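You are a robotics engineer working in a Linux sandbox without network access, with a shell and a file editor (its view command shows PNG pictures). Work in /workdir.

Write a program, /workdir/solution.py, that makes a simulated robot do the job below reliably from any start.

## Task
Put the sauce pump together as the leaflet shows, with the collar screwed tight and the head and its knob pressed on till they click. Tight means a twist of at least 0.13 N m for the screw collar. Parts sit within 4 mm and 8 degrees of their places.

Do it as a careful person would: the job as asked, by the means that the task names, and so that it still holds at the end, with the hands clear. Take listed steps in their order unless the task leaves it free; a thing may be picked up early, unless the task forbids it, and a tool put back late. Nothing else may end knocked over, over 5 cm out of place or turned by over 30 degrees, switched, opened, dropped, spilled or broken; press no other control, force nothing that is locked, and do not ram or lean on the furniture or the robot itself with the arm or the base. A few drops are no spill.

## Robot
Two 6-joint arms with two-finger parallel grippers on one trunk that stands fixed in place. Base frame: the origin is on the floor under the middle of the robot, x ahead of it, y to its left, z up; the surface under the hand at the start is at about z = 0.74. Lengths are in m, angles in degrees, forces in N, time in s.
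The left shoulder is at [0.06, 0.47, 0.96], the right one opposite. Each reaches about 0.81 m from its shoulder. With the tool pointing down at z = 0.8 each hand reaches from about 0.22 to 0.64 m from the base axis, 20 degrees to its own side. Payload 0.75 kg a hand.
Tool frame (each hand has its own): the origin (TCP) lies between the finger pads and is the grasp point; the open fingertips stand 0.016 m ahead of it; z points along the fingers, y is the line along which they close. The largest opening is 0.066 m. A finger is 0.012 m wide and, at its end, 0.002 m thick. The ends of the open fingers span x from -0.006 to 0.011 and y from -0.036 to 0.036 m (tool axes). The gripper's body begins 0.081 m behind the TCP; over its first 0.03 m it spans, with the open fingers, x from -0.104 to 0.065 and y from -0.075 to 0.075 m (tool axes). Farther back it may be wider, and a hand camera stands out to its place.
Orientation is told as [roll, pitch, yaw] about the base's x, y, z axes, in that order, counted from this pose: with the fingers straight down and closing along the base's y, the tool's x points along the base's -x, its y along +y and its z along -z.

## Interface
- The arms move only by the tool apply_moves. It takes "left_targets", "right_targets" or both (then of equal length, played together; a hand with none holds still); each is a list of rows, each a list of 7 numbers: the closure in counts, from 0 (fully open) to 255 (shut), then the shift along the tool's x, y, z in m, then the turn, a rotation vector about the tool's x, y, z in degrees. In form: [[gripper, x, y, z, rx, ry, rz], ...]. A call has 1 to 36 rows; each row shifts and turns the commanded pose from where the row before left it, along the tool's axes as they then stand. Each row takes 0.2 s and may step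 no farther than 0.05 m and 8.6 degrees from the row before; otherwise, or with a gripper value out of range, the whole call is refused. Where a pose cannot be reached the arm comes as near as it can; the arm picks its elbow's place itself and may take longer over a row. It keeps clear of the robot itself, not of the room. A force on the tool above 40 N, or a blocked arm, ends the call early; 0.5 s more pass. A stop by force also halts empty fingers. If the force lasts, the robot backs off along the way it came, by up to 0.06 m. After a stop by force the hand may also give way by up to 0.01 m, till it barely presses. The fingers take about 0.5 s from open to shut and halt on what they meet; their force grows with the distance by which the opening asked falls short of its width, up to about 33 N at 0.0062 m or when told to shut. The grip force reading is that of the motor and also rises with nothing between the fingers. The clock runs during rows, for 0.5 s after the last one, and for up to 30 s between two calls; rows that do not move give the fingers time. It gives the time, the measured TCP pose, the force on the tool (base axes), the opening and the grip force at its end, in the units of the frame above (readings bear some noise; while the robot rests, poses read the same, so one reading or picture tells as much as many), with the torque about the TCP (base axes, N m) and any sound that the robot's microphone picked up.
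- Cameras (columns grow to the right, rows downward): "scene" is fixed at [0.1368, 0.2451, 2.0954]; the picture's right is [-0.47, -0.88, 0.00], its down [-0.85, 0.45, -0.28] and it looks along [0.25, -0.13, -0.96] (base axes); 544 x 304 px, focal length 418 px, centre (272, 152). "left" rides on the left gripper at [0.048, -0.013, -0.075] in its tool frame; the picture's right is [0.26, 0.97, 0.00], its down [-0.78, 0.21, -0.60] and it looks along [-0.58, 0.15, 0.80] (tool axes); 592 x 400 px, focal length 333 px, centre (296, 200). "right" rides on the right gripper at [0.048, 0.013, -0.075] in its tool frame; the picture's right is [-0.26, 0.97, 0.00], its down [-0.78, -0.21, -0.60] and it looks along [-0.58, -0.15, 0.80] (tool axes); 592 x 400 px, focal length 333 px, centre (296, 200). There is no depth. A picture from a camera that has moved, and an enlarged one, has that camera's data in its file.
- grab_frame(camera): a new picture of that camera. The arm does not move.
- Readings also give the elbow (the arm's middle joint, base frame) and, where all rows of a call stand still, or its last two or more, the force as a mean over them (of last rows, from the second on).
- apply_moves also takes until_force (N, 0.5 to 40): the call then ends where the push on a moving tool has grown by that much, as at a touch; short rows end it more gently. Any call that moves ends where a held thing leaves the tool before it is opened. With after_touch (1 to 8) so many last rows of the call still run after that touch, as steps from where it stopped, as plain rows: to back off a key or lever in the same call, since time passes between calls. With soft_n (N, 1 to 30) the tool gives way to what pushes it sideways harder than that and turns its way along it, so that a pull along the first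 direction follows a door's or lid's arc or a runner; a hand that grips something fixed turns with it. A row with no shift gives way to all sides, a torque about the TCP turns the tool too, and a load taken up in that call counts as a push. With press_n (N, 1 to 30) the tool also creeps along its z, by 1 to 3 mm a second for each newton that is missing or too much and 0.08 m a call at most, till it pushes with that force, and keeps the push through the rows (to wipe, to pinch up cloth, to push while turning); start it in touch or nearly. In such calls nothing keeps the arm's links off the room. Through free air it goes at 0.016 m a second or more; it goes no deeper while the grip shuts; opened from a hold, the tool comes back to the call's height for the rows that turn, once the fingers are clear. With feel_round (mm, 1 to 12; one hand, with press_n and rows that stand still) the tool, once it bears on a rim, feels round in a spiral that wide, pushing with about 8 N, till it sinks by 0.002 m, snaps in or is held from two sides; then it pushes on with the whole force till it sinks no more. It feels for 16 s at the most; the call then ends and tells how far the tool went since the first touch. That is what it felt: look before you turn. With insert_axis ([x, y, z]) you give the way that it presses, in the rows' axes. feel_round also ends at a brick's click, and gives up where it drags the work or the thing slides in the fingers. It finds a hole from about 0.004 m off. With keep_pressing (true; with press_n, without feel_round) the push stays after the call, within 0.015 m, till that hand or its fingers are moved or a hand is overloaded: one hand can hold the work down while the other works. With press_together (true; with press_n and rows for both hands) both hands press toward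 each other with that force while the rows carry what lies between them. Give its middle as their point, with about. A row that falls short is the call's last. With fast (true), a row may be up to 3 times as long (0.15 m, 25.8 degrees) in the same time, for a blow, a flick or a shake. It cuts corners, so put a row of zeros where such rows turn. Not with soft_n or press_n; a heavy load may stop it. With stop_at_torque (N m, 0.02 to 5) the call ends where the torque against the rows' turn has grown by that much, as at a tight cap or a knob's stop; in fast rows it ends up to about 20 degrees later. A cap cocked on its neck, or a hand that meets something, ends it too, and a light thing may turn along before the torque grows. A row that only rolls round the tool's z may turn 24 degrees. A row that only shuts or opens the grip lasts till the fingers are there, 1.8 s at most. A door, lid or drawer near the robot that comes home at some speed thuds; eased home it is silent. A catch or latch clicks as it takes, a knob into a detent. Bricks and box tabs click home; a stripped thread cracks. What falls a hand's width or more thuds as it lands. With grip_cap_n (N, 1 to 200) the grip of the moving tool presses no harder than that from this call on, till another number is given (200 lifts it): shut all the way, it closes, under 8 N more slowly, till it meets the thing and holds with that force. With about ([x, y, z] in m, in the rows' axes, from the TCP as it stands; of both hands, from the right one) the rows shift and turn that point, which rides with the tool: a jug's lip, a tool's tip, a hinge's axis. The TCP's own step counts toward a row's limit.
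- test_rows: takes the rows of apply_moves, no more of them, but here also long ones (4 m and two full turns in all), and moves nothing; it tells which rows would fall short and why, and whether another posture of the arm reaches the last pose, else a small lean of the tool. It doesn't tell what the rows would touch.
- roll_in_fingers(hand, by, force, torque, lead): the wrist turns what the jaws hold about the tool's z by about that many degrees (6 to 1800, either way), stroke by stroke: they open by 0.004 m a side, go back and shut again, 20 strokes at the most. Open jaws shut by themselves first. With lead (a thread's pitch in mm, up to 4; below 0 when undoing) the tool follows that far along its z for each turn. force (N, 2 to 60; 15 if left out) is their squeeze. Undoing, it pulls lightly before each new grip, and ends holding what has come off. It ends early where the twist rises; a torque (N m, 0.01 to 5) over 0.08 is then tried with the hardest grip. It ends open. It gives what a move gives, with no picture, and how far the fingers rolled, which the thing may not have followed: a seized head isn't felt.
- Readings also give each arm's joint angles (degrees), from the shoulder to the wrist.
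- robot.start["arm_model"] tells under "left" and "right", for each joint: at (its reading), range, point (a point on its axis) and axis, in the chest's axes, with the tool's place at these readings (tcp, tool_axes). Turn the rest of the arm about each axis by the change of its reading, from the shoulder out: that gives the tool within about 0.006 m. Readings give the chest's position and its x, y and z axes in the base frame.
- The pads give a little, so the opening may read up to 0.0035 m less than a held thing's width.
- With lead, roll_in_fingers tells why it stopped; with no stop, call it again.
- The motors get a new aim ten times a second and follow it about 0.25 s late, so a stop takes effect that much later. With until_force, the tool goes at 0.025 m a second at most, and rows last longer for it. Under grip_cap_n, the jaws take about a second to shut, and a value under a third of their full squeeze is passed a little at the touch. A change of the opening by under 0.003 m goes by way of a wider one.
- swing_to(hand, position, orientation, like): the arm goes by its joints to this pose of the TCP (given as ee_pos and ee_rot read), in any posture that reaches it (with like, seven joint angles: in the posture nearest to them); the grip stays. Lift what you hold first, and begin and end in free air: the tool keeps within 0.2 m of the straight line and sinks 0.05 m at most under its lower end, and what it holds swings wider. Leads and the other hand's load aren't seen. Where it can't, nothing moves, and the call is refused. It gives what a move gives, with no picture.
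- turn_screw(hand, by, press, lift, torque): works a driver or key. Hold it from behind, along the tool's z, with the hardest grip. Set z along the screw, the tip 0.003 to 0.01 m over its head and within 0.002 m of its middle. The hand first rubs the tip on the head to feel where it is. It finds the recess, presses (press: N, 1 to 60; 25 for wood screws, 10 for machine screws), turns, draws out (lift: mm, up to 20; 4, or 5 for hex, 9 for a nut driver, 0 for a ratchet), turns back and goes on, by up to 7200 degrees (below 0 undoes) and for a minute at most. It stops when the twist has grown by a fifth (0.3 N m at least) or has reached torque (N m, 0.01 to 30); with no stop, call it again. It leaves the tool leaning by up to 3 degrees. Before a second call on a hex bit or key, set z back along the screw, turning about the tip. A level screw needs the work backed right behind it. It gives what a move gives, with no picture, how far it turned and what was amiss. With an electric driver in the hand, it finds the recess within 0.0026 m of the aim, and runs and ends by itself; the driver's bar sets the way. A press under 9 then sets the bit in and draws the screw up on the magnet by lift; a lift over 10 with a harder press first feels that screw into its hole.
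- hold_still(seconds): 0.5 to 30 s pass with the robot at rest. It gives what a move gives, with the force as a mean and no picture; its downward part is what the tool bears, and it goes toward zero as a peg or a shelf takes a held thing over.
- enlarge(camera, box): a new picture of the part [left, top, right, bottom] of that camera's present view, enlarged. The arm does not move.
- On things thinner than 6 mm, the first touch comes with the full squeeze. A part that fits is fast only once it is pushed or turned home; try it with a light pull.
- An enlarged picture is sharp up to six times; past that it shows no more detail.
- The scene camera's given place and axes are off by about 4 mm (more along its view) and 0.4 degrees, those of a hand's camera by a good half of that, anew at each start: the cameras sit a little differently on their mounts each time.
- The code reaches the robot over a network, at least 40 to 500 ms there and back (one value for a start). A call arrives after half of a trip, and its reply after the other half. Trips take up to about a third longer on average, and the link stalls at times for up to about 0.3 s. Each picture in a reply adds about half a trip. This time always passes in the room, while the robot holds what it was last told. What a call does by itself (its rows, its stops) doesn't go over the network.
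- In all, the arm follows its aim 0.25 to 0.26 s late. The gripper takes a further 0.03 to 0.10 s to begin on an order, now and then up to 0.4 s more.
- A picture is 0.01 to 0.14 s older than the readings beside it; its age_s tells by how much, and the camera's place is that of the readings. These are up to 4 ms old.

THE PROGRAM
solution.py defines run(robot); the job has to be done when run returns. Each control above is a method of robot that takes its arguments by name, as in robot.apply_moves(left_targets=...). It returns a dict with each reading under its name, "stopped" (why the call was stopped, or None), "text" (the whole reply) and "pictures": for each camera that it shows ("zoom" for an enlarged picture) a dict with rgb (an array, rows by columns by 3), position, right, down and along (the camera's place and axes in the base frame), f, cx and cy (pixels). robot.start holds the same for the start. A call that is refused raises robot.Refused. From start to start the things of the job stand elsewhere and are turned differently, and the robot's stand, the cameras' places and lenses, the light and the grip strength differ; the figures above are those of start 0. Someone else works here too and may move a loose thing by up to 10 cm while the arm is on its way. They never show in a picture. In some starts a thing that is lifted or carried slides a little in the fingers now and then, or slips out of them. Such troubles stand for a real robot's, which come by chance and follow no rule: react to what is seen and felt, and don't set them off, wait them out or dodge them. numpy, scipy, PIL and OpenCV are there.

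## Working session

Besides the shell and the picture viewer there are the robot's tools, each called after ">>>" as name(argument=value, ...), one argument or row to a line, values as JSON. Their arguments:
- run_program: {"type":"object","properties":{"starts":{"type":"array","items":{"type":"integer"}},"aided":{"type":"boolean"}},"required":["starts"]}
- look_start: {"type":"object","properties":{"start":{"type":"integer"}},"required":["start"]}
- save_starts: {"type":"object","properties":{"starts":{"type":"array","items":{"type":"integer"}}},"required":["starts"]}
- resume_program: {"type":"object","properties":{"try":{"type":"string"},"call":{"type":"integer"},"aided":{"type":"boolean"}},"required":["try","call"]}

Start 0 reads:
time: 0.0
left_ee_pos: [0.3507, 0.2276, 1.0445]
left_ee_rot: [0.4, 0.5, -0.1]
left_wrist_force: [-0.3, -0.1, -0.2]
left_moment: [-0.02, -0.04, 0.0]
left_finger_gap: 0.0661
left_gripper_force: 0.0
left_joint angles: [39.8, 4.1, 0.0, 88.0, 0.1, 88.6, 39.6]
left_elbow: [0.1213, 0.416, 1.2554]
right_ee_pos: [0.3345, -0.1154, 1.0278]
right_ee_rot: [-0.4, 0.4, 0.0]
right_wrist_force: [0.6, 1.2, -0.1]
right_moment: [0.03, 0.01, -0.01]
right_finger_gap: 0.066
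right_gripper_force: 0.1
right_joint angles: [52.2, 18.3, 0.0, 71.5, 0.1, 90.8, 52.2]
right_elbow: [0.1544, -0.3518, 1.2269]
chest position: [0.0002, -0.0001, 0.9599]
chest axes: [[1.0, 0.0, 0.0], [0.0, 1.0, 0.0], [0.0, 0.0, 1.0]]
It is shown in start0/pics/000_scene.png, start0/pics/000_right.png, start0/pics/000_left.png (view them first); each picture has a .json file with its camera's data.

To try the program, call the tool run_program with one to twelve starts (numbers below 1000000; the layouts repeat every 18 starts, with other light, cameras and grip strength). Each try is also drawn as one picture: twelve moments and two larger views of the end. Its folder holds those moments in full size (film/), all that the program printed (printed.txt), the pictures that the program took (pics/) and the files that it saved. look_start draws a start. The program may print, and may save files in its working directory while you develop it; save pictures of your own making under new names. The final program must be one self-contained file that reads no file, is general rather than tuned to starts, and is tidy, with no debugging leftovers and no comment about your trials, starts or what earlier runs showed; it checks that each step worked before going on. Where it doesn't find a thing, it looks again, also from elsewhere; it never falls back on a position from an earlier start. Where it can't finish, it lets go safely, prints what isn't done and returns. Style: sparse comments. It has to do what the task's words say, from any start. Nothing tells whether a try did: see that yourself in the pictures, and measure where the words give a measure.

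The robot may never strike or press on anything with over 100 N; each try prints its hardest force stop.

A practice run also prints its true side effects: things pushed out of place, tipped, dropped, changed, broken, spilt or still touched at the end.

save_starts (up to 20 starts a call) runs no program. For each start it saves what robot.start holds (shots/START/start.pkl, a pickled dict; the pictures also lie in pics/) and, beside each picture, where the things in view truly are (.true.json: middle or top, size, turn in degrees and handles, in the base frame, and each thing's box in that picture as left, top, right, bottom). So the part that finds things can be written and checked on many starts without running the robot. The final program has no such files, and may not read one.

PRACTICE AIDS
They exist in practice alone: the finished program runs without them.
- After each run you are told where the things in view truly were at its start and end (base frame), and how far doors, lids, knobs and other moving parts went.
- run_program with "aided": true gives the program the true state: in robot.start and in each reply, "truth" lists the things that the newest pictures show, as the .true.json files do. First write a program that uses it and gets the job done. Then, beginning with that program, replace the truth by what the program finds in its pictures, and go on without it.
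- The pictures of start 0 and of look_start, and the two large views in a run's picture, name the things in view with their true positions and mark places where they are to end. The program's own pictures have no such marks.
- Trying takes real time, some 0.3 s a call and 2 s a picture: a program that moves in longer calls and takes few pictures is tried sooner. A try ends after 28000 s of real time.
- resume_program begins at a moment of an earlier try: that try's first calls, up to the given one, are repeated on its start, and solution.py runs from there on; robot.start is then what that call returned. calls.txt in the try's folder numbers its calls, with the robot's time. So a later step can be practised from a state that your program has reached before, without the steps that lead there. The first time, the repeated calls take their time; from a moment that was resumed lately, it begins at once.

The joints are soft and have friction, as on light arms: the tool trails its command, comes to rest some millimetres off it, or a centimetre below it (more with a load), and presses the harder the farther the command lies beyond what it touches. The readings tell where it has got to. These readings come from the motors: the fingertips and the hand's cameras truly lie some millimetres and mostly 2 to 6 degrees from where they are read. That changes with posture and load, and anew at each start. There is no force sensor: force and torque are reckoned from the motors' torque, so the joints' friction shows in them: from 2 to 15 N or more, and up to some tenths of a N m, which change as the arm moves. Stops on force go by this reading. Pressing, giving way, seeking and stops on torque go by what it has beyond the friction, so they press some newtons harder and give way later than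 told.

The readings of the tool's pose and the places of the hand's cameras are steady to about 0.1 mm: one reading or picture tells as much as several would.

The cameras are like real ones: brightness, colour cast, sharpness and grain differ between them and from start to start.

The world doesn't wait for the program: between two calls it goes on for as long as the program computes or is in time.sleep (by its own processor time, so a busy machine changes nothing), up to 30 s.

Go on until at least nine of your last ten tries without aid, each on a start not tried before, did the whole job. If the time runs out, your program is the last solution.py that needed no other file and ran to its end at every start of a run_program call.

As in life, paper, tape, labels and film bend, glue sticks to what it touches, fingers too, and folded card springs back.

```bash
cd /workdir; ls -laR . | head -50; cat start0/pics/*.json; nproc; free -g
```

```text
.:
total 16
drwxr-xr-x  4 agent agent 4096 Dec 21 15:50 .
drwxr-xr-x 22 root  root  4096 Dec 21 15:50 ..
drwxr-xr-x  2 agent agent 4096 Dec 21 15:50 pics
drwxr-xr-x  3 agent agent 4096 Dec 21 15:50 start0

./pics:
total 8
drwxr-xr-x 2 agent agent 4096 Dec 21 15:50 .
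drwxr-xr-x 4 agent agent 4096 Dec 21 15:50 ..

./start0:
total 12
drwxr-xr-x 3 agent agent 4096 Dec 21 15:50 .
drwxr-xr-x 4 agent agent 4096 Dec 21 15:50 ..
drwxr-xr-x 2 agent agent 4096 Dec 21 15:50 pics

./start0/pics:
total 812
drwxr-xr-x 2 agent agent   4096 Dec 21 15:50 .
drwxr-xr-x 3 agent agent   4096 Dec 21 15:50 ..
-rw-r--r-- 1 agent agent    193 Jan  1  1970 000_left.json
-rw-r--r-- 1 agent agent 282706 Jan  1  1970 000_left.png
-rw-r--r-- 1 agent agent    198 Jan  1  1970 000_right.json
-rw-r--r-- 1 agent agent 272578 Jan  1  1970 000_right.png
-rw-r--r-- 1 agent agent    195 Jan  1  1970 000_scene.json
-rw-r--r-- 1 agent agent 248950 Jan  1  1970 000_scene.png
{"position": [0.3031, 0.214, 1.1193], "right": [-0.254, 0.9671, 0.0082], "down": [0.7809, 0.2, 0.5917], "along": [0.5706, 0.1566, -0.8061], "f": 333.2, "cx": 296.0, "cy": 200.0, "age_s": 0.015}{"position": [0.286, -0.1023, 1.102], "right": [0.2569, 0.9664, -0.0084], "down": [0.7791, -0.2019, 0.5934], "along": [0.5718, -0.159, -0.8048], "f": 333.2, "cx": 296.0, "cy": 200.0, "age_s": 0.021}{"position": [0.1368, 0.2451, 2.0954], "right": [-0.4718, -0.8817, 0.0], "down": [-0.8465, 0.4529, -0.28], "along": [0.2468, -0.1321, -0.96], "f": 417.6, "cx": 272.0, "cy": 152.0, "age_s": 0.045}2
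               total        used        free      shared  buff/cache   available
Mem:               3           0           3           0           0           3
Swap:              0           0           0
```

View /workdir/start0/pics/000_scene.png

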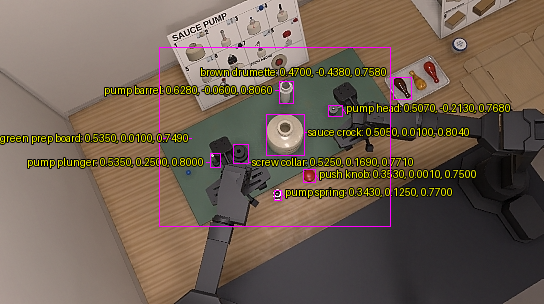

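View /workdir/start0/pics/000_right.png

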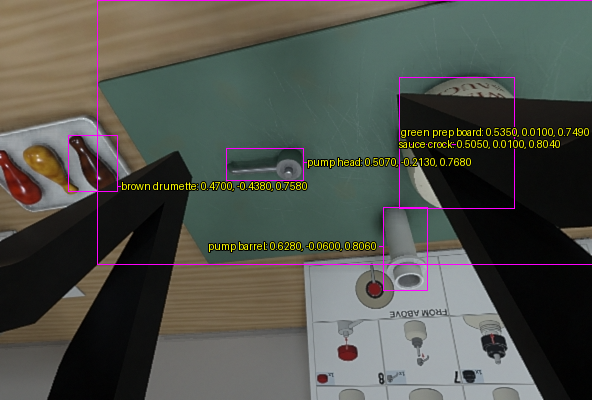

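View /workdir/start0/pics/000_left.png

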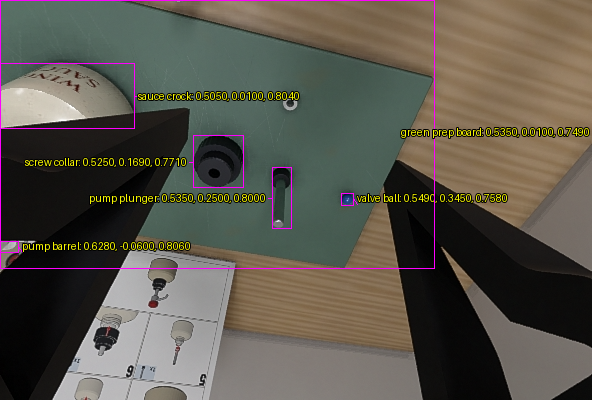

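>>> save_starts(
  starts=[0,1,2,3,4,5,6,7,8,9,10,11,12,13,14,15,16,17],
)

```text
shots/0: start.pkl, pics/000_scene.true.json, pics/000_right.true.json, pics/000_left.true.json
shots/1: start.pkl, pics/000_scene.true.json, pics/000_right.true.json, pics/000_left.true.json
shots/2: start.pkl, pics/000_scene.true.json, pics/000_right.true.json, pics/000_left.true.json
shots/3: start.pkl, pics/000_scene.true.json, pics/000_right.true.json, pics/000_left.true.json
shots/4: start.pkl, pics/000_scene.true.json, pics/000_right.true.json, pics/000_left.true.json
shots/5: start.pkl, pics/000_scene.true.json, pics/000_right.true.json, pics/000_left.true.json
shots/6: start.pkl, pics/000_scene.true.json, pics/000_right.true.json, pics/000_left.true.json
shots/7: start.pkl, pics/000_scene.true.json, pics/000_right.true.json, pics/000_left.true.json
shots/8: start.pkl, pics/000_scene.true.json, pics/000_right.true.json, pics/000_left.true.json
shots/9: start.pkl, pics/000_scene.true.json, pics/000_right.true.json, pics/000_left.true.json
shots/10: start.pkl, pics/000_scene.true.json, pics/000_right.true.json, pics/000_left.true.json
shots/11: start.pkl, pics/000_scene.true.json, pics/000_right.true.json, pics/000_left.true.json
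shots/12: start.pkl, pics/000_scene.true.json, pics/000_right.true.json, pics/000_left.true.json
shots/13: start.pkl, pics/000_scene.true.json, pics/000_right.true.json, pics/000_left.true.json
shots/14: start.pkl, pics/000_scene.true.json, pics/000_right.true.json, pics/000_left.true.json
shots/15: start.pkl, pics/000_scene.true.json, pics/000_right.true.json, pics/000_left.true.json
shots/16: start.pkl, pics/000_scene.true.json, pics/000_right.true.json, pics/000_left.true.json
shots/17: start.pkl, pics/000_scene.true.json, pics/000_right.true.json, pics/000_left.true.json
```

```bash
cd /workdir; cat > solution.py <<'EOF'
import numpy as np
from PIL import Image
def run(robot):
    s = robot.start
    print({k:(v if k not in ('pictures',) else list(v)) for k,v in s.items()})
    r = robot.enlarge(camera="scene", box=[160,0,320,115])
    print(r['text'])
    print(r['pictures'].keys())
    r = robot.enlarge(camera="scene", box=[160,0,250,70])
    r = robot.enlarge(camera="scene", box=[230,0,320,70])
    r = robot.enlarge(camera="scene", box=[170,50,260,115])
    r = robot.enlarge(camera="scene", box=[230,40,320,105])
    r = robot.enlarge(camera="scene", box=[160,60,380,220])
    r = robot.enlarge(camera="right", box=[300,240,500,400])
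    r = robot.enlarge(camera="left", box=[50,240,250,400])
    r = robot.enlarge(camera="left", box=[180,80,380,240])
    r = robot.enlarge(camera="right", box=[210,130,320,200])
    r = robot.enlarge(camera="right", box=[350,190,460,300])
EOF
```

```text
(no output)
```

>>> run_program(
  starts=[0],
  aided=true,
)

```text
start 0: the program ran to its end; ended at 3 s after 11 calls; force stops 0; side effects: none; picture: runs/002_start0/film.png
truly, at the start (base frame, m): pump barrel middle [0.628, -0.06, 0.806], turned 132.0 degrees; valve ball middle [0.549, 0.345, 0.758], turned -34.0 degrees; pump spring middle [0.343, 0.125, 0.77], turned -33.0 degrees; pump plunger middle [0.535, 0.25, 0.8], turned -90.0 degrees; screw collar middle [0.525, 0.169, 0.771], turned -20.0 degrees; pump head middle [0.507, -0.213, 0.768], turned -5.0 degrees; push knob middle [0.353, 0.001, 0.75], turned 101.0 degrees; sauce crock middle [0.505, 0.01, 0.804], turned -90.0 degrees; green prep board middle [0.535, 0.01, 0.749], turned -90.0 degrees; brown drumette middle [0.47, -0.438, 0.758], turned -176.0 degrees
truly, at the end (base frame, m): pump barrel middle [0.628, -0.06, 0.806], turned 132.0 degrees; valve ball middle [0.549, 0.345, 0.758], turned -34.0 degrees; pump spring middle [0.343, 0.125, 0.77], turned -33.0 degrees; pump plunger middle [0.535, 0.25, 0.8], turned -90.0 degrees; screw collar middle [0.525, 0.169, 0.771], turned -20.0 degrees; pump head middle [0.507, -0.213, 0.768], turned -5.0 degrees; push knob middle [0.353, 0.001, 0.75], turned 101.0 degrees; sauce crock middle [0.505, 0.01, 0.804], turned -90.0 degrees; green prep board middle [0.535, 0.01, 0.749], turned -90.0 degrees; brown drumette middle [0.47, -0.438, 0.758], turned -176.0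 degrees
], 'size': [0.024, 0.024, 0.1], 'yaw': -90.0, 'tilt': 0, 'foot_top_z': [0.75, 0.85]}, {'name': 'screw collar', 'centre': [0.525, 0.169, 0.771], 'size': [0.058, 0.058, 0.042], 'yaw': -20.0, 'tilt': 0, 'foot_top_z': [0.75, 0.791]}, {'name': 'pump head', 'centre': [0.507, -0.213, 0.768], 'size': [0.03, 0.096, 0.036], 'yaw': -5.0, 'tilt': 0, 'foot_top_z': [0.75, 0.786]}, {'name': 'push knob', 'centre': [0.353, 0.001, 0.75], 'size': [0.04, 0.04, 0.02], 'yaw': 101.0, 'tilt': 0, 'foot_top_z': [0.74, 0.761]}, {'name': 'sauce crock', 'centre': [0.505, 0.01, 0.804], 'size': [0.12, 0.12, 0.108], 'yaw': -90.0, 'tilt': 0, 'foot_top_z': [0.75, 0.858]}, {'name': 'green prep board', 'centre': [0.535, 0.01, 0.749], 'size': [0.76, 0.32, 0.018], 'yaw': -90.0, 'tilt': 0, 'foot_top_z': [0.74, 0.758]}, {'name': 'brown drumette', 'centre': [0.47, -0.438, 0.758], 'size': [0.082, 0.036, 0.028], 'yaw': -176.0, 'tilt': 0, 'foot_top_z': [0.744, 0.772]}], 'pictures': ['scene', 'right', 'left'], 'arm_model': {'left': {'at': [39.76, 4.1, 0.0, 87.97, 0.07, 88.58, 39.65], 'range': [[-175.0, 175.0], [-104.0, 70.0], [0.0, 0.0], [2.0, 178.0], [-175.0, 175.0], [-105.0, 126.0], [-175.0, 175.0]], 'point': [[0.06, 0.47, -0.0481], [0.06, 0.47, 0.0], [0.06, 0.47, 0.0], [0.1222, 0.4183, 0.295], [0.2758, 0.2905, 0.2878], [0.3526, 0.2266, 0.2841], [0.3516, 0.2272, 0.1794]], 'axis': [[0.0, 0.0, -1.0], [0.6395, 0.7688, 0.0], [0.0, 0.0, 0.0], [0.6395, 0.7688, 0.0], [-0.7683, 0.6391, 0.0361], [0.6395, 0.7688, -0.0012], [0.0095, -0.0063, 0.9999]], 'slides': [False, False, False, False, False, False, False], 'tcp': [0.3508, 0.2278, 0.0844], 'tool_axes': [[-1.0, 0.0011, 0.0087], [0.0011, 1.0, 0.0063], [-0.0087, 0.0063, -0.9999]]}, 'right': {'at': [52.22, 18.25, 0.0, 71.52, 0.1, 90.83, 52.17], 'range': [[-175.0, 175.0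], [-104.0, 70.0], [0.0, 0.0], [2.0, 178.0], [-175.0, 175.0], [-105.0, 126.0], [-175.0, 175.0]], 'point': [[0.06, -0.47, -0.048], [0.06, -0.47, 0.0], [0.06, -0.47, 0.0], [0.1522, -0.351, 0.2663], [0.2747, -0.193, 0.267], [0.336, -0.1139, 0.2674], [0.3352, -0.1147, 0.1627]], 'axis': [[0.0, 0.0, 1.0], [-0.7904, 0.6126, 0.0], [0.0, 0.0, 0.0], [-0.7904, 0.6126, 0.0], [0.6126, 0.7904, 0.0039], [-0.7904, 0.6126, 0.0017], [-0.0078, -0.0073, -0.9999]], 'slides': [False, False, False, False, False, False, False], 'tcp': [0.3345, -0.1154, 0.0677], 'tool_axes': [[-1.0, -0.0001, 0.007], [-0.0001, 1.0, -0.0073], [-0.007, -0.0073, -0.9999]]}}}
2.64 times; it has an f, cx and cy of its own
dict_keys(['zoom'])
```

```bash
cd /workdir; ls -R runs | head -60; cat runs/002_start0/printed.txt | cut -c1-2500; cat runs/002_start0/calls.txt; cat shots/0/pics/000_scene.true.json
```

```text
runs:
002_start0

runs/002_start0:
calls.txt
film
film.png
pics
printed.txt
solution.py

runs/002_start0/film:
00_0s.png
01_0s.png
02_0s.png
03_0s.png
04_0s.png
05_0s.png
06_3s.png
07_3s.png
08_3s.png
09_3s.png
10_3s.png
11_3s.png

runs/002_start0/pics:
000_left.json
000_left.png
000_right.json
000_right.png
000_scene.json
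000_scene.png
001_zoom.json
001_zoom.png
002_zoom.json
002_zoom.png
003_zoom.json
003_zoom.png
004_zoom.json
004_zoom.png
005_zoom.json
005_zoom.png
006_zoom.json
006_zoom.png
007_zoom.json
007_zoom.png
008_zoom.json
008_zoom.png
009_zoom.json
009_zoom.png
010_zoom.json
010_zoom.png
011_zoom.json
011_zoom.png
{'stopped': None, 'text': 'time: 0.0\nleft_ee_pos: [0.3507, 0.2276, 1.0445]\nleft_ee_rot: [0.4, 0.5, -0.1]\nleft_wrist_force: [-0.3, -0.1, -0.2]\nleft_moment: [-0.02, -0.04, 0.0]\nleft_finger_gap: 0.0661\nleft_gripper_force: 0.0\nleft_joint angles: [39.8, 4.1, 0.0, 88.0, 0.1, 88.6, 39.6]\nleft_elbow: [0.1213, 0.416, 1.2554]\nright_ee_pos: [0.3345, -0.1154, 1.0278]\nright_ee_rot: [-0.4, 0.4, 0.0]\nright_wrist_force: [0.6, 1.2, -0.1]\nright_moment: [0.03, 0.01, -0.01]\nright_finger_gap: 0.066\nright_gripper_force: 0.1\nright_joint angles: [52.2, 18.3, 0.0, 71.5, 0.1, 90.8, 52.2]\nright_elbow: [0.1544, -0.3518, 1.2269]\nchest position: [0.0002, -0.0001, 0.9599]\nchest axes: [[1.0, 0.0, 0.0], [0.0, 1.0, 0.0], [0.0, 0.0, 1.0]]', 'time': 0.0, 'left_ee_pos': [0.3507, 0.2276, 1.0445], 'left_ee_rot': [0.4, 0.5, -0.1], 'left_wrist_force': [-0.3, -0.1, -0.2], 'left_moment': [-0.02, -0.04, 0.0], 'left_finger_gap': 0.0661, 'left_gripper_force': 0.0, 'left_joint angles': [39.8, 4.1, 0.0, 88.0, 0.1, 88.6, 39.6], 'left_elbow': [0.1213, 0.416, 1.2554], 'right_ee_pos': [0.3345, -0.1154, 1.0278], 'right_ee_rot': [-0.4, 0.4, 0.0], 'right_wrist_force': [0.6, 1.2, -0.1], 'right_moment': [0.03, 0.01, -0.01], 'right_finger_gap': 0.066, 'right_gripper_force': 0.1, 'right_joint angles': [52.2, 18.3, 0.0, 71.5, 0.1, 90.8, 52.2], 'right_elbow': [0.1544, -0.3518, 1.2269], 'chest position': [0.0002, -0.0001, 0.9599], 'chest axes': [[1.0, 0.0, 0.0], [0.0, 1.0, 0.0], [0.0, 0.0, 1.0]], 'truth': [{'name':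 'pump barrel', 'centre': [0.628, -0.06, 0.806], 'size': [0.045, 0.045, 0.112], 'yaw': 132.0, 'tilt': 0, 'foot_top_z': [0.75, 0.862]}, {'name': 'valve ball', 'centre': [0.549, 0.345, 0.758], 'size': [0.016, 0.016, 0.016], 'yaw': -34.0, 'tilt': 0, 'foot_top_z': [0.75, 0.766]}, {'name': 'pump spring', 'centre': [0.343, 0.125, 0.77], 'size': [0.023, 0.022, 0.06], 'yaw': -33.0, 'tilt': 0, 'foot_top_z': [0.74, 0.8]}, {'name': 'pump plunger', 'centre': [0.535, 0.25, 0.8], 'size': [0.024, 0.024, 0.1], 'yaw': -90.0, 'tilt': 0, 'foot_top_z': [0.75, 0.85]}, {'name': 'screw collar', 'centre': [0.525, 0.169, 0.771], 'size': [0.058, 0.058, 0.042], 'yaw': -20.0, 'tilt': 0, 'foot_top_z': [0.75, 0.791]}, {'name': 'pump head', 'centre': [0.507, -0.213, 0.768], 'size': [0.03, 0.096, 0.036], 'yaw': -5.0, 'tilt': 0, 'foot_top_z': [0.75, 0.786]}, {'name': 'push knob', 'centre': [0.353, 0.001, 0.75], 'size': [0.04, 0.04, 0.02], 'yaw': 101.0, 'tilt': 0, 'foot_top_z': [0.74, 0.761]}, {'name': 'sauce crock', 'cent
2.64 times; it has an f, cx and cy of its own
dict_keys(['zoom'])
1 0.1 s enlarge
2 0.4 s enlarge
3 0.7 s enlarge
4 1.0 s enlarge
5 1.3 s enlarge
6 1.6 s enlarge
7 1.9 s enlarge
8 2.2 s enlarge
9 2.5 s enlarge
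10 2.8 s enlarge
11 3.1 s enlarge
{"time_s": 0.0, "things": [{"name": "pump barrel", "centre": [0.628, -0.06, 0.806], "size": [0.045, 0.045, 0.112], "yaw": 132.0, "tilt": 0, "foot_top_z": [0.75, 0.862], "box": [279, 81, 293, 103]}, {"name": "valve ball", "centre": [0.549, 0.345, 0.758], "size": [0.016, 0.016, 0.016], "yaw": -34.0, "tilt": 0, "foot_top_z": [0.75, 0.766]}, {"name": "pump spring", "centre": [0.343, 0.125, 0.77], "size": [0.023, 0.022, 0.06], "yaw": -33.0, "tilt": 0, "foot_top_z": [0.74, 0.8], "box": [274, 190, 281, 200]}, {"name": "pump plunger", "centre": [0.535, 0.25, 0.8], "size": [0.024, 0.024, 0.1], "yaw": -90.0, "tilt": 0, "foot_top_z": [0.75, 0.85], "box": [210, 153, 220, 167]}, {"name": "screw collar", "centre": [0.525, 0.169, 0.771], "size": [0.058, 0.058, 0.042], "yaw": -20.0, "tilt": 0, "foot_top_z": [0.75, 0.791], "box": [233, 144, 248, 163]}, {"name": "pump head", "centre": [0.507, -0.213, 0.768], "size": [0.03, 0.096, 0.036], "yaw": -5.0, "tilt": 0, "foot_top_z": [0.75, 0.786], "box": [328, 105, 342, 116]}, {"name": "push knob", "centre": [0.353, 0.001, 0.75], "size": [0.04, 0.04, 0.02], "yaw": 101.0, "tilt": 0, "foot_top_z": [0.74, 0.761], "box": [303, 169, 315, 182]}, {"name": "sauce crock", "centre": [0.505, 0.01, 0.804], "size": [0.12, 0.12, 0.108], "yaw": -90.0, "tilt": 0, "foot_top_z": [0.75, 0.858], "box": [266, 114, 304, 155]}, {"name": "green prep board", "centre": [0.535, 0.01, 0.749], "size": [0.76, 0.32, 0.018], "yaw": -90.0, "tilt": 0, "foot_top_z": [0.74, 0.758], "box": [159, 47, 390, 226]}, {"name": "brown drumette", "centre": [0.47, -0.438, 0.758], "size": [0.082, 0.036, 0.028], "yaw": -176.0, "tilt": 0, "foot_top_z": [0.744, 0.772], "box": [393, 77, 411, 99]}]}
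```

View /workdir/runs/002_start0/pics/001_zoom.png

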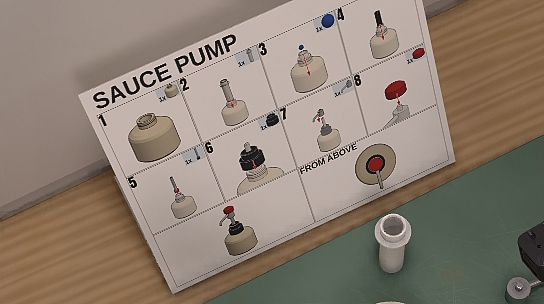

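View /workdir/runs/002_start0/film.png

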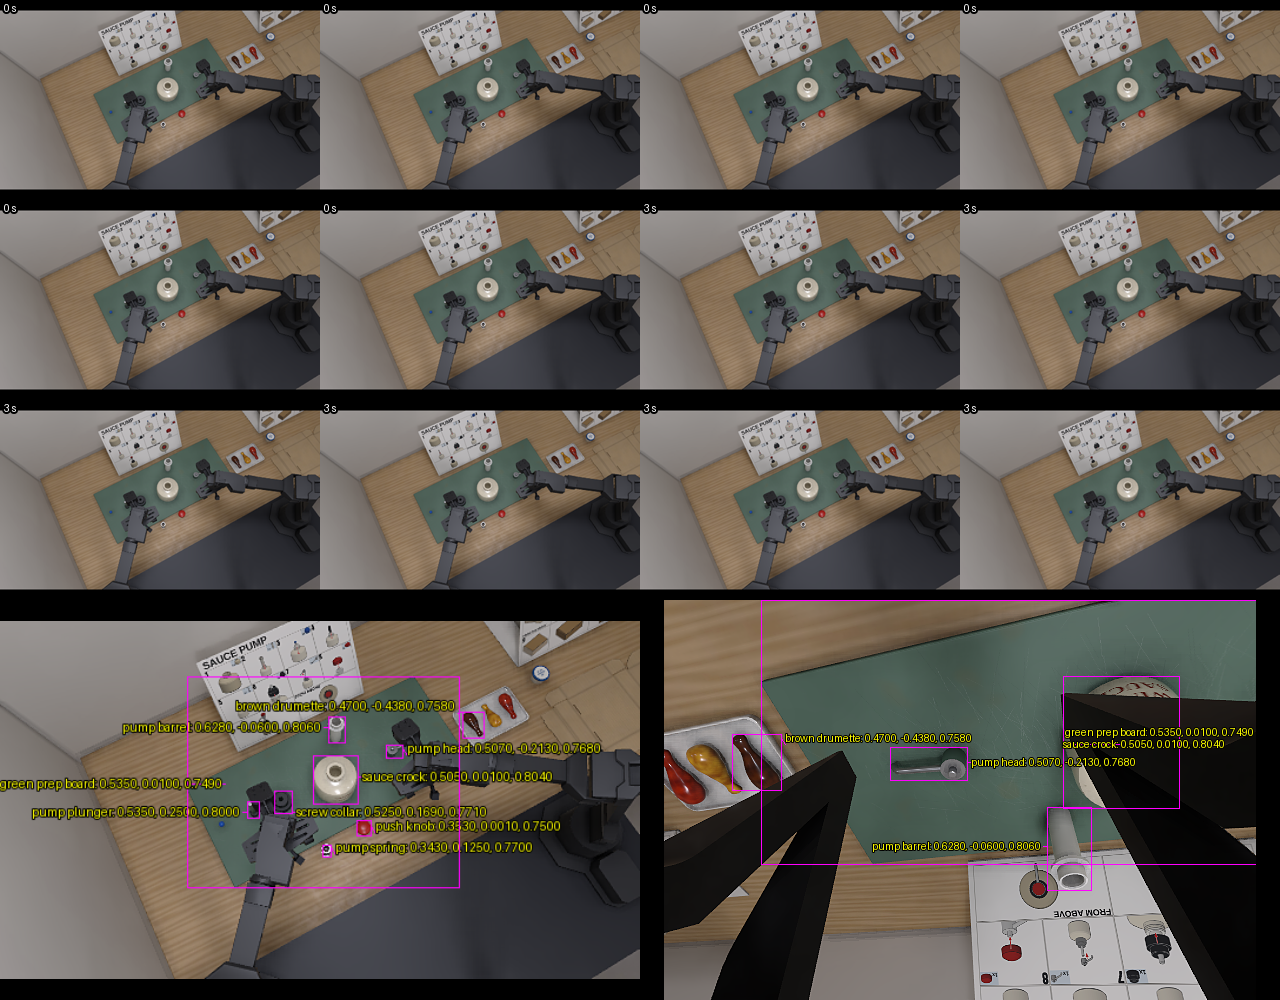

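```bash
cd /workdir; python3 -c "
from PIL import Image
import glob
fs=sorted(glob.glob('runs/002_start0/pics/*zoom.png'))
for f in fs: print(f, Image.open(f).size)
def mont(fs,n,out):
    ims=[Image.open(f) for f in fs]
    w=max(i.width for i in ims);h=max(i.height for i in ims)
    M=Image.new('RGB',(w*n,h*((len(ims)+n-1)//n)))
    for k,i in enumerate(ims): M.paste(i,((k%n)*w,(k//n)*h))
    M.save(out)
mont(fs[1:6],3,'pics/m1.png')
mont(fs[6:],3,'pics/m2.png')
"
```

```text
runs/002_start0/pics/001_zoom.png (544, 304)
runs/002_start0/pics/002_zoom.png (544, 304)
runs/002_start0/pics/003_zoom.png (544, 304)
runs/002_start0/pics/004_zoom.png (544, 304)
runs/002_start0/pics/005_zoom.png (544, 304)
runs/002_start0/pics/006_zoom.png (544, 304)
runs/002_start0/pics/007_zoom.png (592, 400)
runs/002_start0/pics/008_zoom.png (592, 400)
runs/002_start0/pics/009_zoom.png (592, 400)
runs/002_start0/pics/010_zoom.png (592, 400)
runs/002_start0/pics/011_zoom.png (592, 400)
```

View /workdir/pics/m1.png

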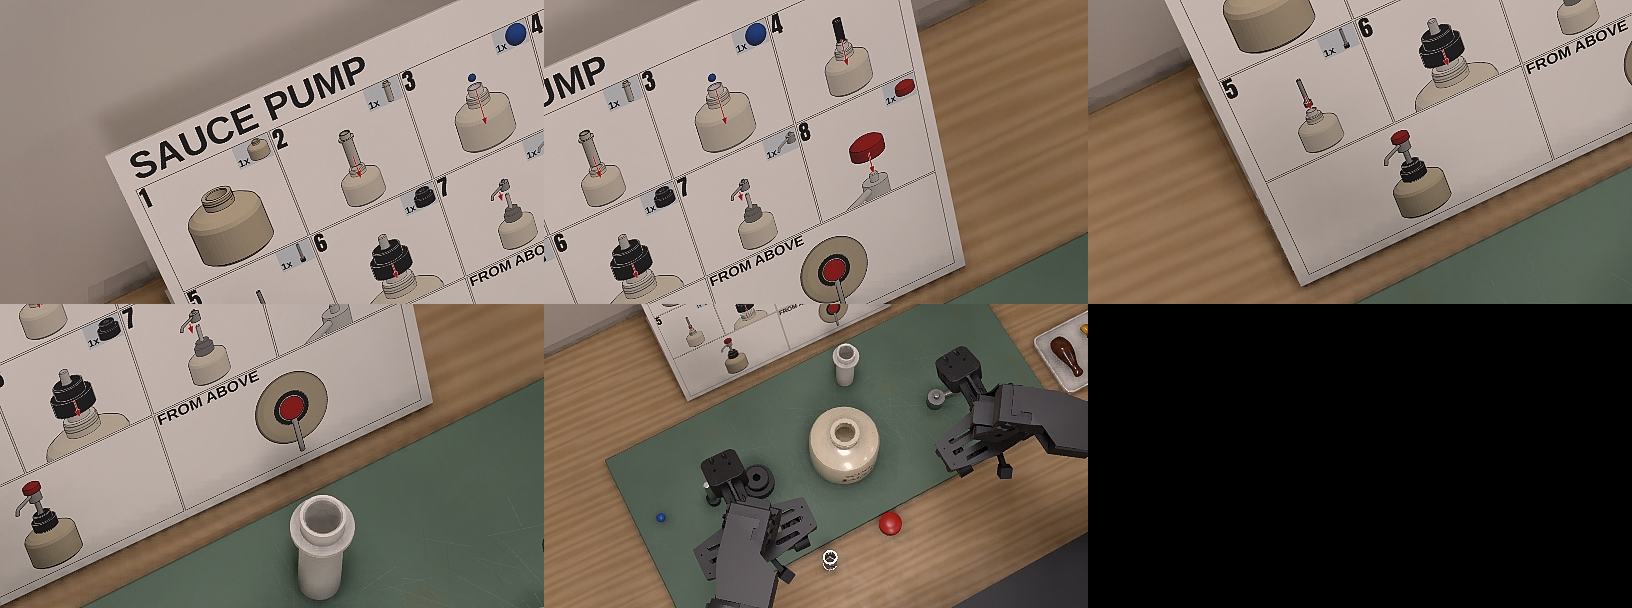

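View /workdir/pics/m2.png

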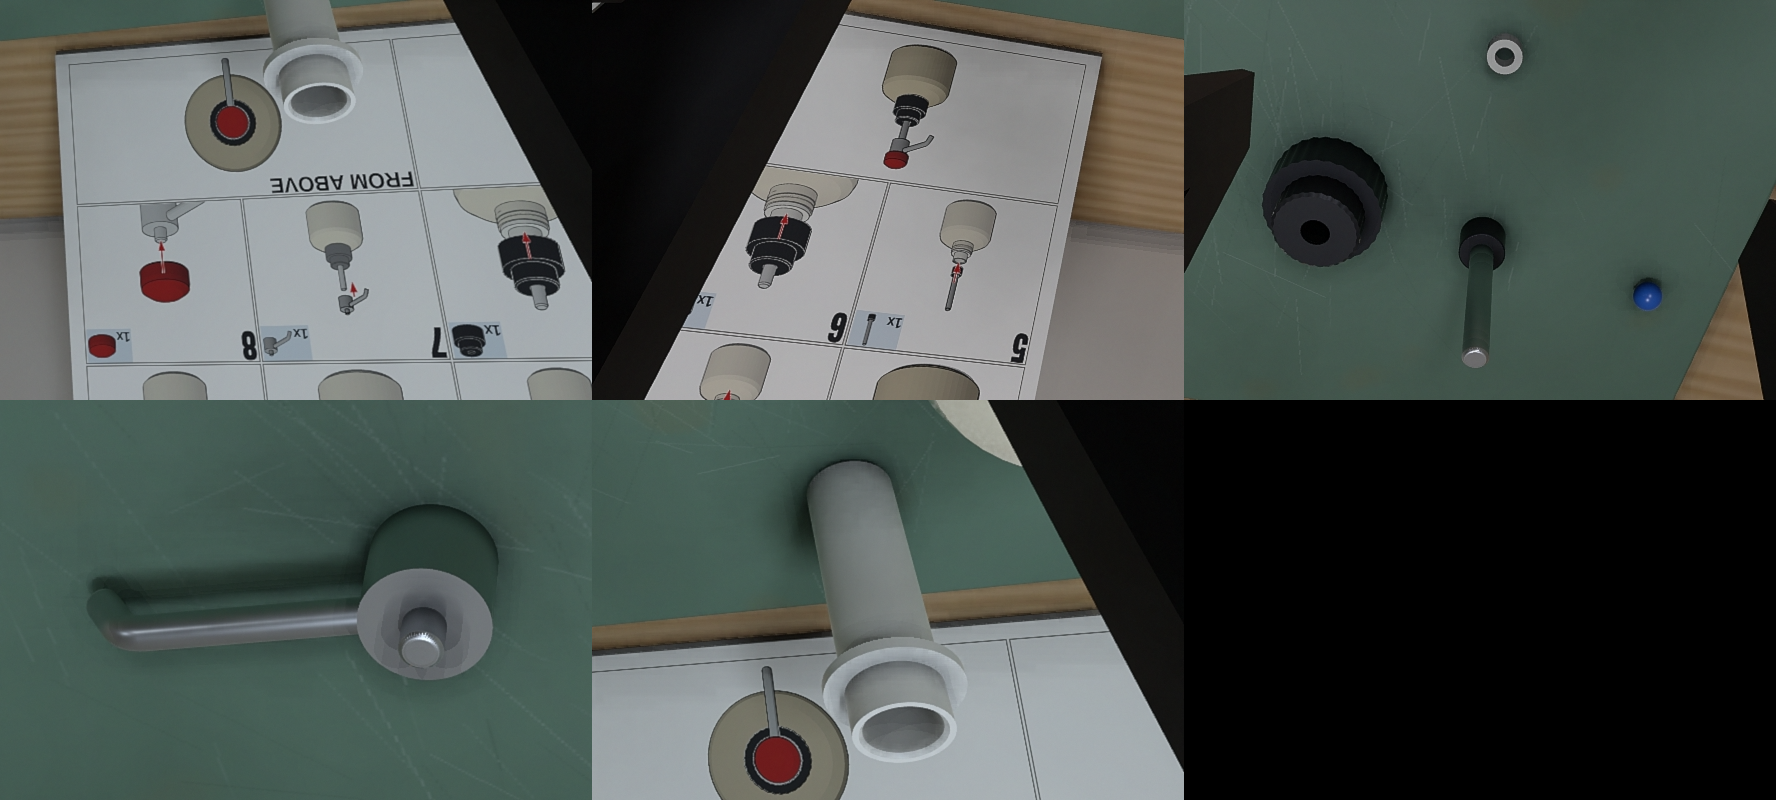

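```bash
cd /workdir; cat > util.py <<'EOF'
from PIL import Image, ImageDraw
import numpy as np
def mont(fs,n,out,scale=1.0,labels=None):
    ims=[Image.open(f) if isinstance(f,str) else (Image.fromarray(f) if isinstance(f,np.ndarray) else f) for f in fs]
    if scale!=1: ims=[i.resize((int(i.width*scale),int(i.height*scale)),Image.LANCZOS) for i in ims]
    w=max(i.width for i in ims);h=max(i.height for i in ims)
    M=Image.new('RGB',(w*n,h*((len(ims)+n-1)//n)))
    d=ImageDraw.Draw(M)
    for k,i in enumerate(ims):
        M.paste(i,((k%n)*w,(k//n)*h))
        l = labels[k] if labels else (fs[k].split('/')[-1] if isinstance(fs[k],str) else None)
        if l: d.text(((k%n)*w+3,(k//n)*h+3),str(l),fill=(255,255,0))
    M.save(out)
EOF
python3 -c "
from util import *
import pickle, json
S=[pickle.load(open(f'shots/{i}/start.pkl','rb')) for i in range(18)]
mont([s['pictures']['scene']['rgb'] for s in S[:9]],3,'pics/m1.png',labels=[str(i) for i in range(9)])
mont([s['pictures']['scene']['rgb'] for s in S[9:]],3,'pics/m2.png',labels=[str(i) for i in range(9,18)])
for i in range(18):
    T={}
    for c in ('scene','left','right'):
        for t in json.load(open(f'shots/{i}/pics/000_{c}.true.json'))['things']: T[t['name']]=t
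    print(i, S[i]['left_ee_pos'],S[i]['right_ee_pos'],S[i]['chest position'], np.round(S[i]['pictures']['scene']['position'],3), S[i]['pictures']['scene']['f'], S[i]['pictures']['left']['f'])
    for n,t in T.items(): print('    ',n,t['centre'],t['size'],t['yaw'],t['tilt'],t['foot_top_z'])
" > layouts.txt; head -75 layouts.txt; grep -v '^ ' layouts.txt
```

```text
0 [0.3507, 0.2276, 1.0445] [0.3345, -0.1154, 1.0278] [0.0002, -0.0001, 0.9599] [0.137 0.245 2.095] 417.6 333.2
     pump barrel [0.628, -0.06, 0.806] [0.045, 0.045, 0.112] 132.0 0 [0.75, 0.862]
     valve ball [0.549, 0.345, 0.758] [0.016, 0.016, 0.016] -34.0 0 [0.75, 0.766]
     pump spring [0.343, 0.125, 0.77] [0.023, 0.022, 0.06] -33.0 0 [0.74, 0.8]
     pump plunger [0.535, 0.25, 0.8] [0.024, 0.024, 0.1] -90.0 0 [0.75, 0.85]
     screw collar [0.525, 0.169, 0.771] [0.058, 0.058, 0.042] -20.0 0 [0.75, 0.791]
     pump head [0.507, -0.213, 0.768] [0.03, 0.096, 0.036] -5.0 0 [0.75, 0.786]
     push knob [0.353, 0.001, 0.75] [0.04, 0.04, 0.02] 101.0 0 [0.74, 0.761]
     sauce crock [0.505, 0.01, 0.804] [0.12, 0.12, 0.108] -90.0 0 [0.75, 0.858]
     green prep board [0.535, 0.01, 0.749] [0.76, 0.32, 0.018] -90.0 0 [0.74, 0.758]
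     brown drumette [0.47, -0.438, 0.758] [0.082, 0.036, 0.028] -176.0 0 [0.744, 0.772]
1 [0.3324, 0.2547, 1.0343] [0.2814, -0.0697, 1.0563] [0.0001, -0.0001, 0.9598] [0.249 0.386 1.771] 417.6 333.2
     pump barrel [0.64, 0.273, 0.806] [0.045, 0.045, 0.112] 2.0 0 [0.75, 0.862]
     valve ball [0.406, 0.333, 0.758] [0.016, 0.016, 0.016] 142.0 0 [0.75, 0.766]
     pump spring [0.478, 0.248, 0.78] [0.023, 0.022, 0.06] 99.0 0 [0.75, 0.81]
     pump plunger [0.535, 0.35, 0.8] [0.024, 0.024, 0.1] -90.0 0 [0.75, 0.85]
     screw collar [0.398, -0.173, 0.771] [0.058, 0.058, 0.042] -141.0 0 [0.75, 0.791]
     pump head [0.541, -0.19, 0.768] [0.03, 0.096, 0.036] -19.0 0 [0.75, 0.786]
     push knob [0.586, -0.058, 0.76] [0.04, 0.04, 0.02] -31.0 0 [0.75, 0.77]
     sauce crock [0.505, 0.11, 0.804] [0.12, 0.12, 0.108] -90.0 0 [0.75, 0.858]
     green prep board [0.535, 0.11, 0.749] [0.76, 0.32, 0.018] -90.0 0 [0.74, 0.758]
2 [0.315, 0.162, 1.0604] [0.349, -0.0612, 1.0174] [-0.0, -0.0, 0.9601] [ 0.07  -0.034  1.752] 351.8 333.2
     pump barrel [0.305, 0.197, 0.759] [0.045, 0.045, 0.112] -87.0 86 [0.723, 0.795]
     valve ball [0.609, 0.26, 0.758] [0.016, 0.016, 0.016] 96.0 0 [0.75, 0.766]
     pump spring [0.56, 0.13, 0.78] [0.023, 0.022, 0.06] -56.0 0 [0.75, 0.81]
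     pump plunger [0.535, 0.25, 0.8] [0.024, 0.024, 0.1] -90.0 0 [0.75, 0.85]
     screw collar [0.336, 0.071, 0.761] [0.058, 0.058, 0.042] -162.0 0 [0.74, 0.781]
     pump head [0.497, -0.333, 0.768] [0.03, 0.096, 0.036] -53.0 0 [0.75, 0.786]
     push knob [0.391, -0.075, 0.76] [0.04, 0.04, 0.02] -163.0 0 [0.75, 0.77]
     sauce crock [0.505, 0.01, 0.804] [0.12, 0.12, 0.108] -90.0 0 [0.75, 0.858]
     green prep board [0.535, 0.01, 0.749] [0.76, 0.32, 0.018] -90.0 0 [0.74, 0.758]
3 [0.331, 0.1267, 1.0495] [0.3363, -0.1116, 1.0468] [0.0, 0.0002, 0.9599] [ 0.364 -0.213  1.754] 285.4 333.2
     pump barrel [0.62, 0.329, 0.806] [0.045, 0.045, 0.112] -96.0 0 [0.75, 0.862]
     valve ball [0.521, 0.215, 0.758] [0.016, 0.016, 0.016] -108.0 0 [0.75, 0.766]
     pump spring [0.387, 0.225, 0.77] [0.023, 0.022, 0.06] 2.0 0 [0.74, 0.8]
     pump plunger [0.585, 0.25, 0.8] [0.024, 0.024, 0.1] -90.0 0 [0.75, 0.85]
     screw collar [0.439, -0.182, 0.771] [0.058, 0.058, 0.042] -86.0 0 [0.75, 0.791]
     pump head [0.693, -0.06, 0.768] [0.03, 0.096, 0.036] 148.0 0 [0.75, 0.786]
     push knob [0.51, -0.242, 0.76] [0.04, 0.04, 0.02] -90.0 0 [0.75, 0.77]
     sauce crock [0.555, 0.01, 0.804] [0.12, 0.12, 0.108] -90.0 0 [0.75, 0.858]
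     green prep board [0.585, 0.01, 0.749] [0.76, 0.32, 0.018] -90.0 0 [0.74, 0.758]
4 [0.3027, 0.1849, 1.1076] [0.3453, -0.0772, 0.9942] [0.0001, -0.0001, 0.9601] [-0.036  0.147  2.06 ] 417.6 333.2
     pump barrel [0.515, 0.283, 0.806] [0.045, 0.045, 0.112] 50.0 0 [0.75, 0.862]
     valve ball [0.42, 0.13, 0.758] [0.016, 0.016, 0.016] 9.0 0 [0.75, 0.766]
     pump spring [0.335, 0.234, 0.77] [0.023, 0.022, 0.06] -115.0 0 [0.74, 0.8]
     pump plunger [0.535, 0.35, 0.8] [0.024, 0.024, 0.1] -90.0 0 [0.75, 0.85]
     screw collar [0.415, -0.011, 0.771] [0.058, 0.058, 0.042] 47.0 0 [0.75, 0.791]
     pump head [0.341, -0.103, 0.758] [0.03, 0.096, 0.036] -7.0 0 [0.74, 0.776]
     push knob [0.409, -0.149, 0.76] [0.04, 0.04, 0.02] 142.0 0 [0.75, 0.77]
     sauce crock [0.505, 0.11, 0.804] [0.12, 0.12, 0.108] -90.0 0 [0.75, 0.858]
     green prep board [0.535, 0.11, 0.749] [0.76, 0.32, 0.018] -90.0 0 [0.74, 0.758]
     brown drumette [0.47, -0.338, 0.758] [0.082, 0.036, 0.028] -176.0 0 [0.744, 0.772]
     yellow drumette [0.47, -0.399, 0.759] [0.082, 0.037, 0.029] -2.0 0 [0.744, 0.773]
     oblong dish [0.47, -0.4, 0.746] [0.125, 0.2, 0.012] -180.0 0 [0.74, 0.752]
5 [0.2619, 0.1266, 1.075] [0.3728, -0.1893, 1.0183] [-0.0001, 0.0, 0.96] [0.274 0.245 1.766] 331.7 333.2
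     pump barrel [0.411, 0.307, 0.806] [0.045, 0.045, 0.112] 78.0 0 [0.75, 0.862]
     valve ball [0.376, 0.215, 0.758] [0.016, 0.016, 0.016] 99.0 0 [0.75, 0.766]
     pump spring [0.466, -0.105, 0.78] [0.023, 0.022, 0.06] 87.0 0 [0.75, 0.81]
     pump plunger [0.535, 0.25, 0.8] [0.024, 0.024, 0.1] -90.0 0 [0.75, 0.85]
     screw collar [0.378, 0.007, 0.771] [0.058, 0.058, 0.042] 119.0 0 [0.75, 0.791]
     pump head [0.411, -0.307, 0.768] [0.03, 0.096, 0.036] 15.0 0 [0.75, 0.786]
     push knob [0.505, -0.319, 0.76] [0.04, 0.04, 0.02] -109.0 0 [0.75, 0.77]
     sauce crock [0.505, 0.01, 0.804] [0.12, 0.12, 0.108] -90.0 0 [0.75, 0.858]
     brown drumette [0.47, -0.438, 0.758] [0.082, 0.036, 0.028] -176.0 0 [0.744, 0.772]
     green prep board [0.535, 0.01, 0.749] [0.76, 0.32, 0.018] -90.0 0 [0.74, 0.758]
     yellow drumette [0.47, -0.499, 0.759] [0.082, 0.037, 0.029] -2.0 0 [0.744, 0.773]
     oblong dish [0.47, -0.5, 0.746] [0.125, 0.2, 0.012] 180.0 0 [0.74, 0.752]
6 [0.3144, 0.1637, 1.0927] [0.3357, -0.1103, 0.9949] [0.0001, 0.0001, 0.96] [0.112 0.14  2.112] 417.6 333.2
     pump barrel [0.469, 0.342, 0.806] [0.045, 0.045, 0.112] -139.0 0 [0.75, 0.862]
     valve ball [0.48, 0.156, 0.758] [0.016, 0.016, 0.016] 95.0 0 [0.75, 0.766]
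     pump spring [0.361, 0.052, 0.77] [0.023, 0.022, 0.06] -143.0 0 [0.74, 0.8]
     pump plunger [0.535, 0.25, 0.8] [0.024, 0.024, 0.1] -90.0 0 [0.75, 0.85]
     screw collar [0.479, -0.313, 0.771] [0.058, 0.058, 0.042] 22.0 0 [0.75, 0.791]
     pump head [0.343, -0.059, 0.761] [0.03, 0.096, 0.036] -116.0 13 [0.733, 0.79]
     push knob [0.556, -0.113, 0.76] [0.04, 0.04, 0.02] 78.0 0 [0.75, 0.77]
0 [0.3507, 0.2276, 1.0445] [0.3345, -0.1154, 1.0278] [0.0002, -0.0001, 0.9599] [0.137 0.245 2.095] 417.6 333.2
1 [0.3324, 0.2547, 1.0343] [0.2814, -0.0697, 1.0563] [0.0001, -0.0001, 0.9598] [0.249 0.386 1.771] 417.6 333.2
2 [0.315, 0.162, 1.0604] [0.349, -0.0612, 1.0174] [-0.0, -0.0, 0.9601] [ 0.07  -0.034  1.752] 351.8 333.2
3 [0.331, 0.1267, 1.0495] [0.3363, -0.1116, 1.0468] [0.0, 0.0002, 0.9599] [ 0.364 -0.213  1.754] 285.4 333.2
4 [0.3027, 0.1849, 1.1076] [0.3453, -0.0772, 0.9942] [0.0001, -0.0001, 0.9601] [-0.036  0.147  2.06 ] 417.6 333.2
5 [0.2619, 0.1266, 1.075] [0.3728, -0.1893, 1.0183] [-0.0001, 0.0, 0.96] [0.274 0.245 1.766] 331.7 333.2
6 [0.3144, 0.1637, 1.0927] [0.3357, -0.1103, 0.9949] [0.0001, 0.0001, 0.96] [0.112 0.14  2.112] 417.6 333.2
7 [0.3088, 0.1735, 1.0562] [0.2866, -0.0415, 1.0419] [-0.0001, -0.0001, 0.96] [0.305 0.323 1.759] 371.3 333.2
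8 [0.3362, 0.1113, 0.9955] [0.2666, -0.1137, 1.0674] [-0.0001, -0.0001, 0.96] [0.239 0.12  1.765] 350.2 333.2
9 [0.348, 0.2321, 1.0909] [0.3788, -0.6466, 1.0616] [0.0001, 0.0, 0.9599] [ 0.092 -0.34   1.89 ] 417.6 333.2
10 [0.3746, 0.1856, 0.9957] [0.3393, -0.7024, 1.0266] [0.0001, -0.0, 0.96] [ 0.201 -0.3    1.883] 417.6 333.2
11 [0.3106, 0.1714, 1.1122] [0.2794, -0.0783, 1.0477] [-0.0001, -0.0001, 0.9601] [ 0.21  -0.166  1.748] 323.8 333.2
12 [0.3023, 0.1845, 1.1208] [0.3329, -0.1204, 0.9961] [-0.0, -0.0002, 0.9601] [ 0.118 -0.167  1.764] 355.8 333.2
13 [0.3844, 0.2798, 1.021] [0.3523, -0.0291, 0.9939] [-0.0002, -0.0001, 0.9601] [0.205 0.071 1.766] 351.4 333.2
14 [0.3284, 0.1346, 1.0453] [0.2651, -0.1174, 1.0714] [0.0, 0.0001, 0.96] [0.265 0.105 1.806] 300.8 333.2
15 [0.3473, 0.067, 0.9943] [0.3649, -0.204, 1.0419] [-0.0001, -0.0001, 0.9601] [0.301 0.129 1.788] 269.1 333.2
16 [0.3097, 0.1725, 1.0824] [0.2704, -0.1041, 1.0778] [-0.0, -0.0001, 0.9601] [0.306 0.041 1.757] 406.1 333.2
17 [0.3745, 0.1857, 0.9954] [0.3354, -0.1136, 0.9944] [0.0, 0.0001, 0.96] [ 0.279 -0.152  1.792] 338.9 333.2
```

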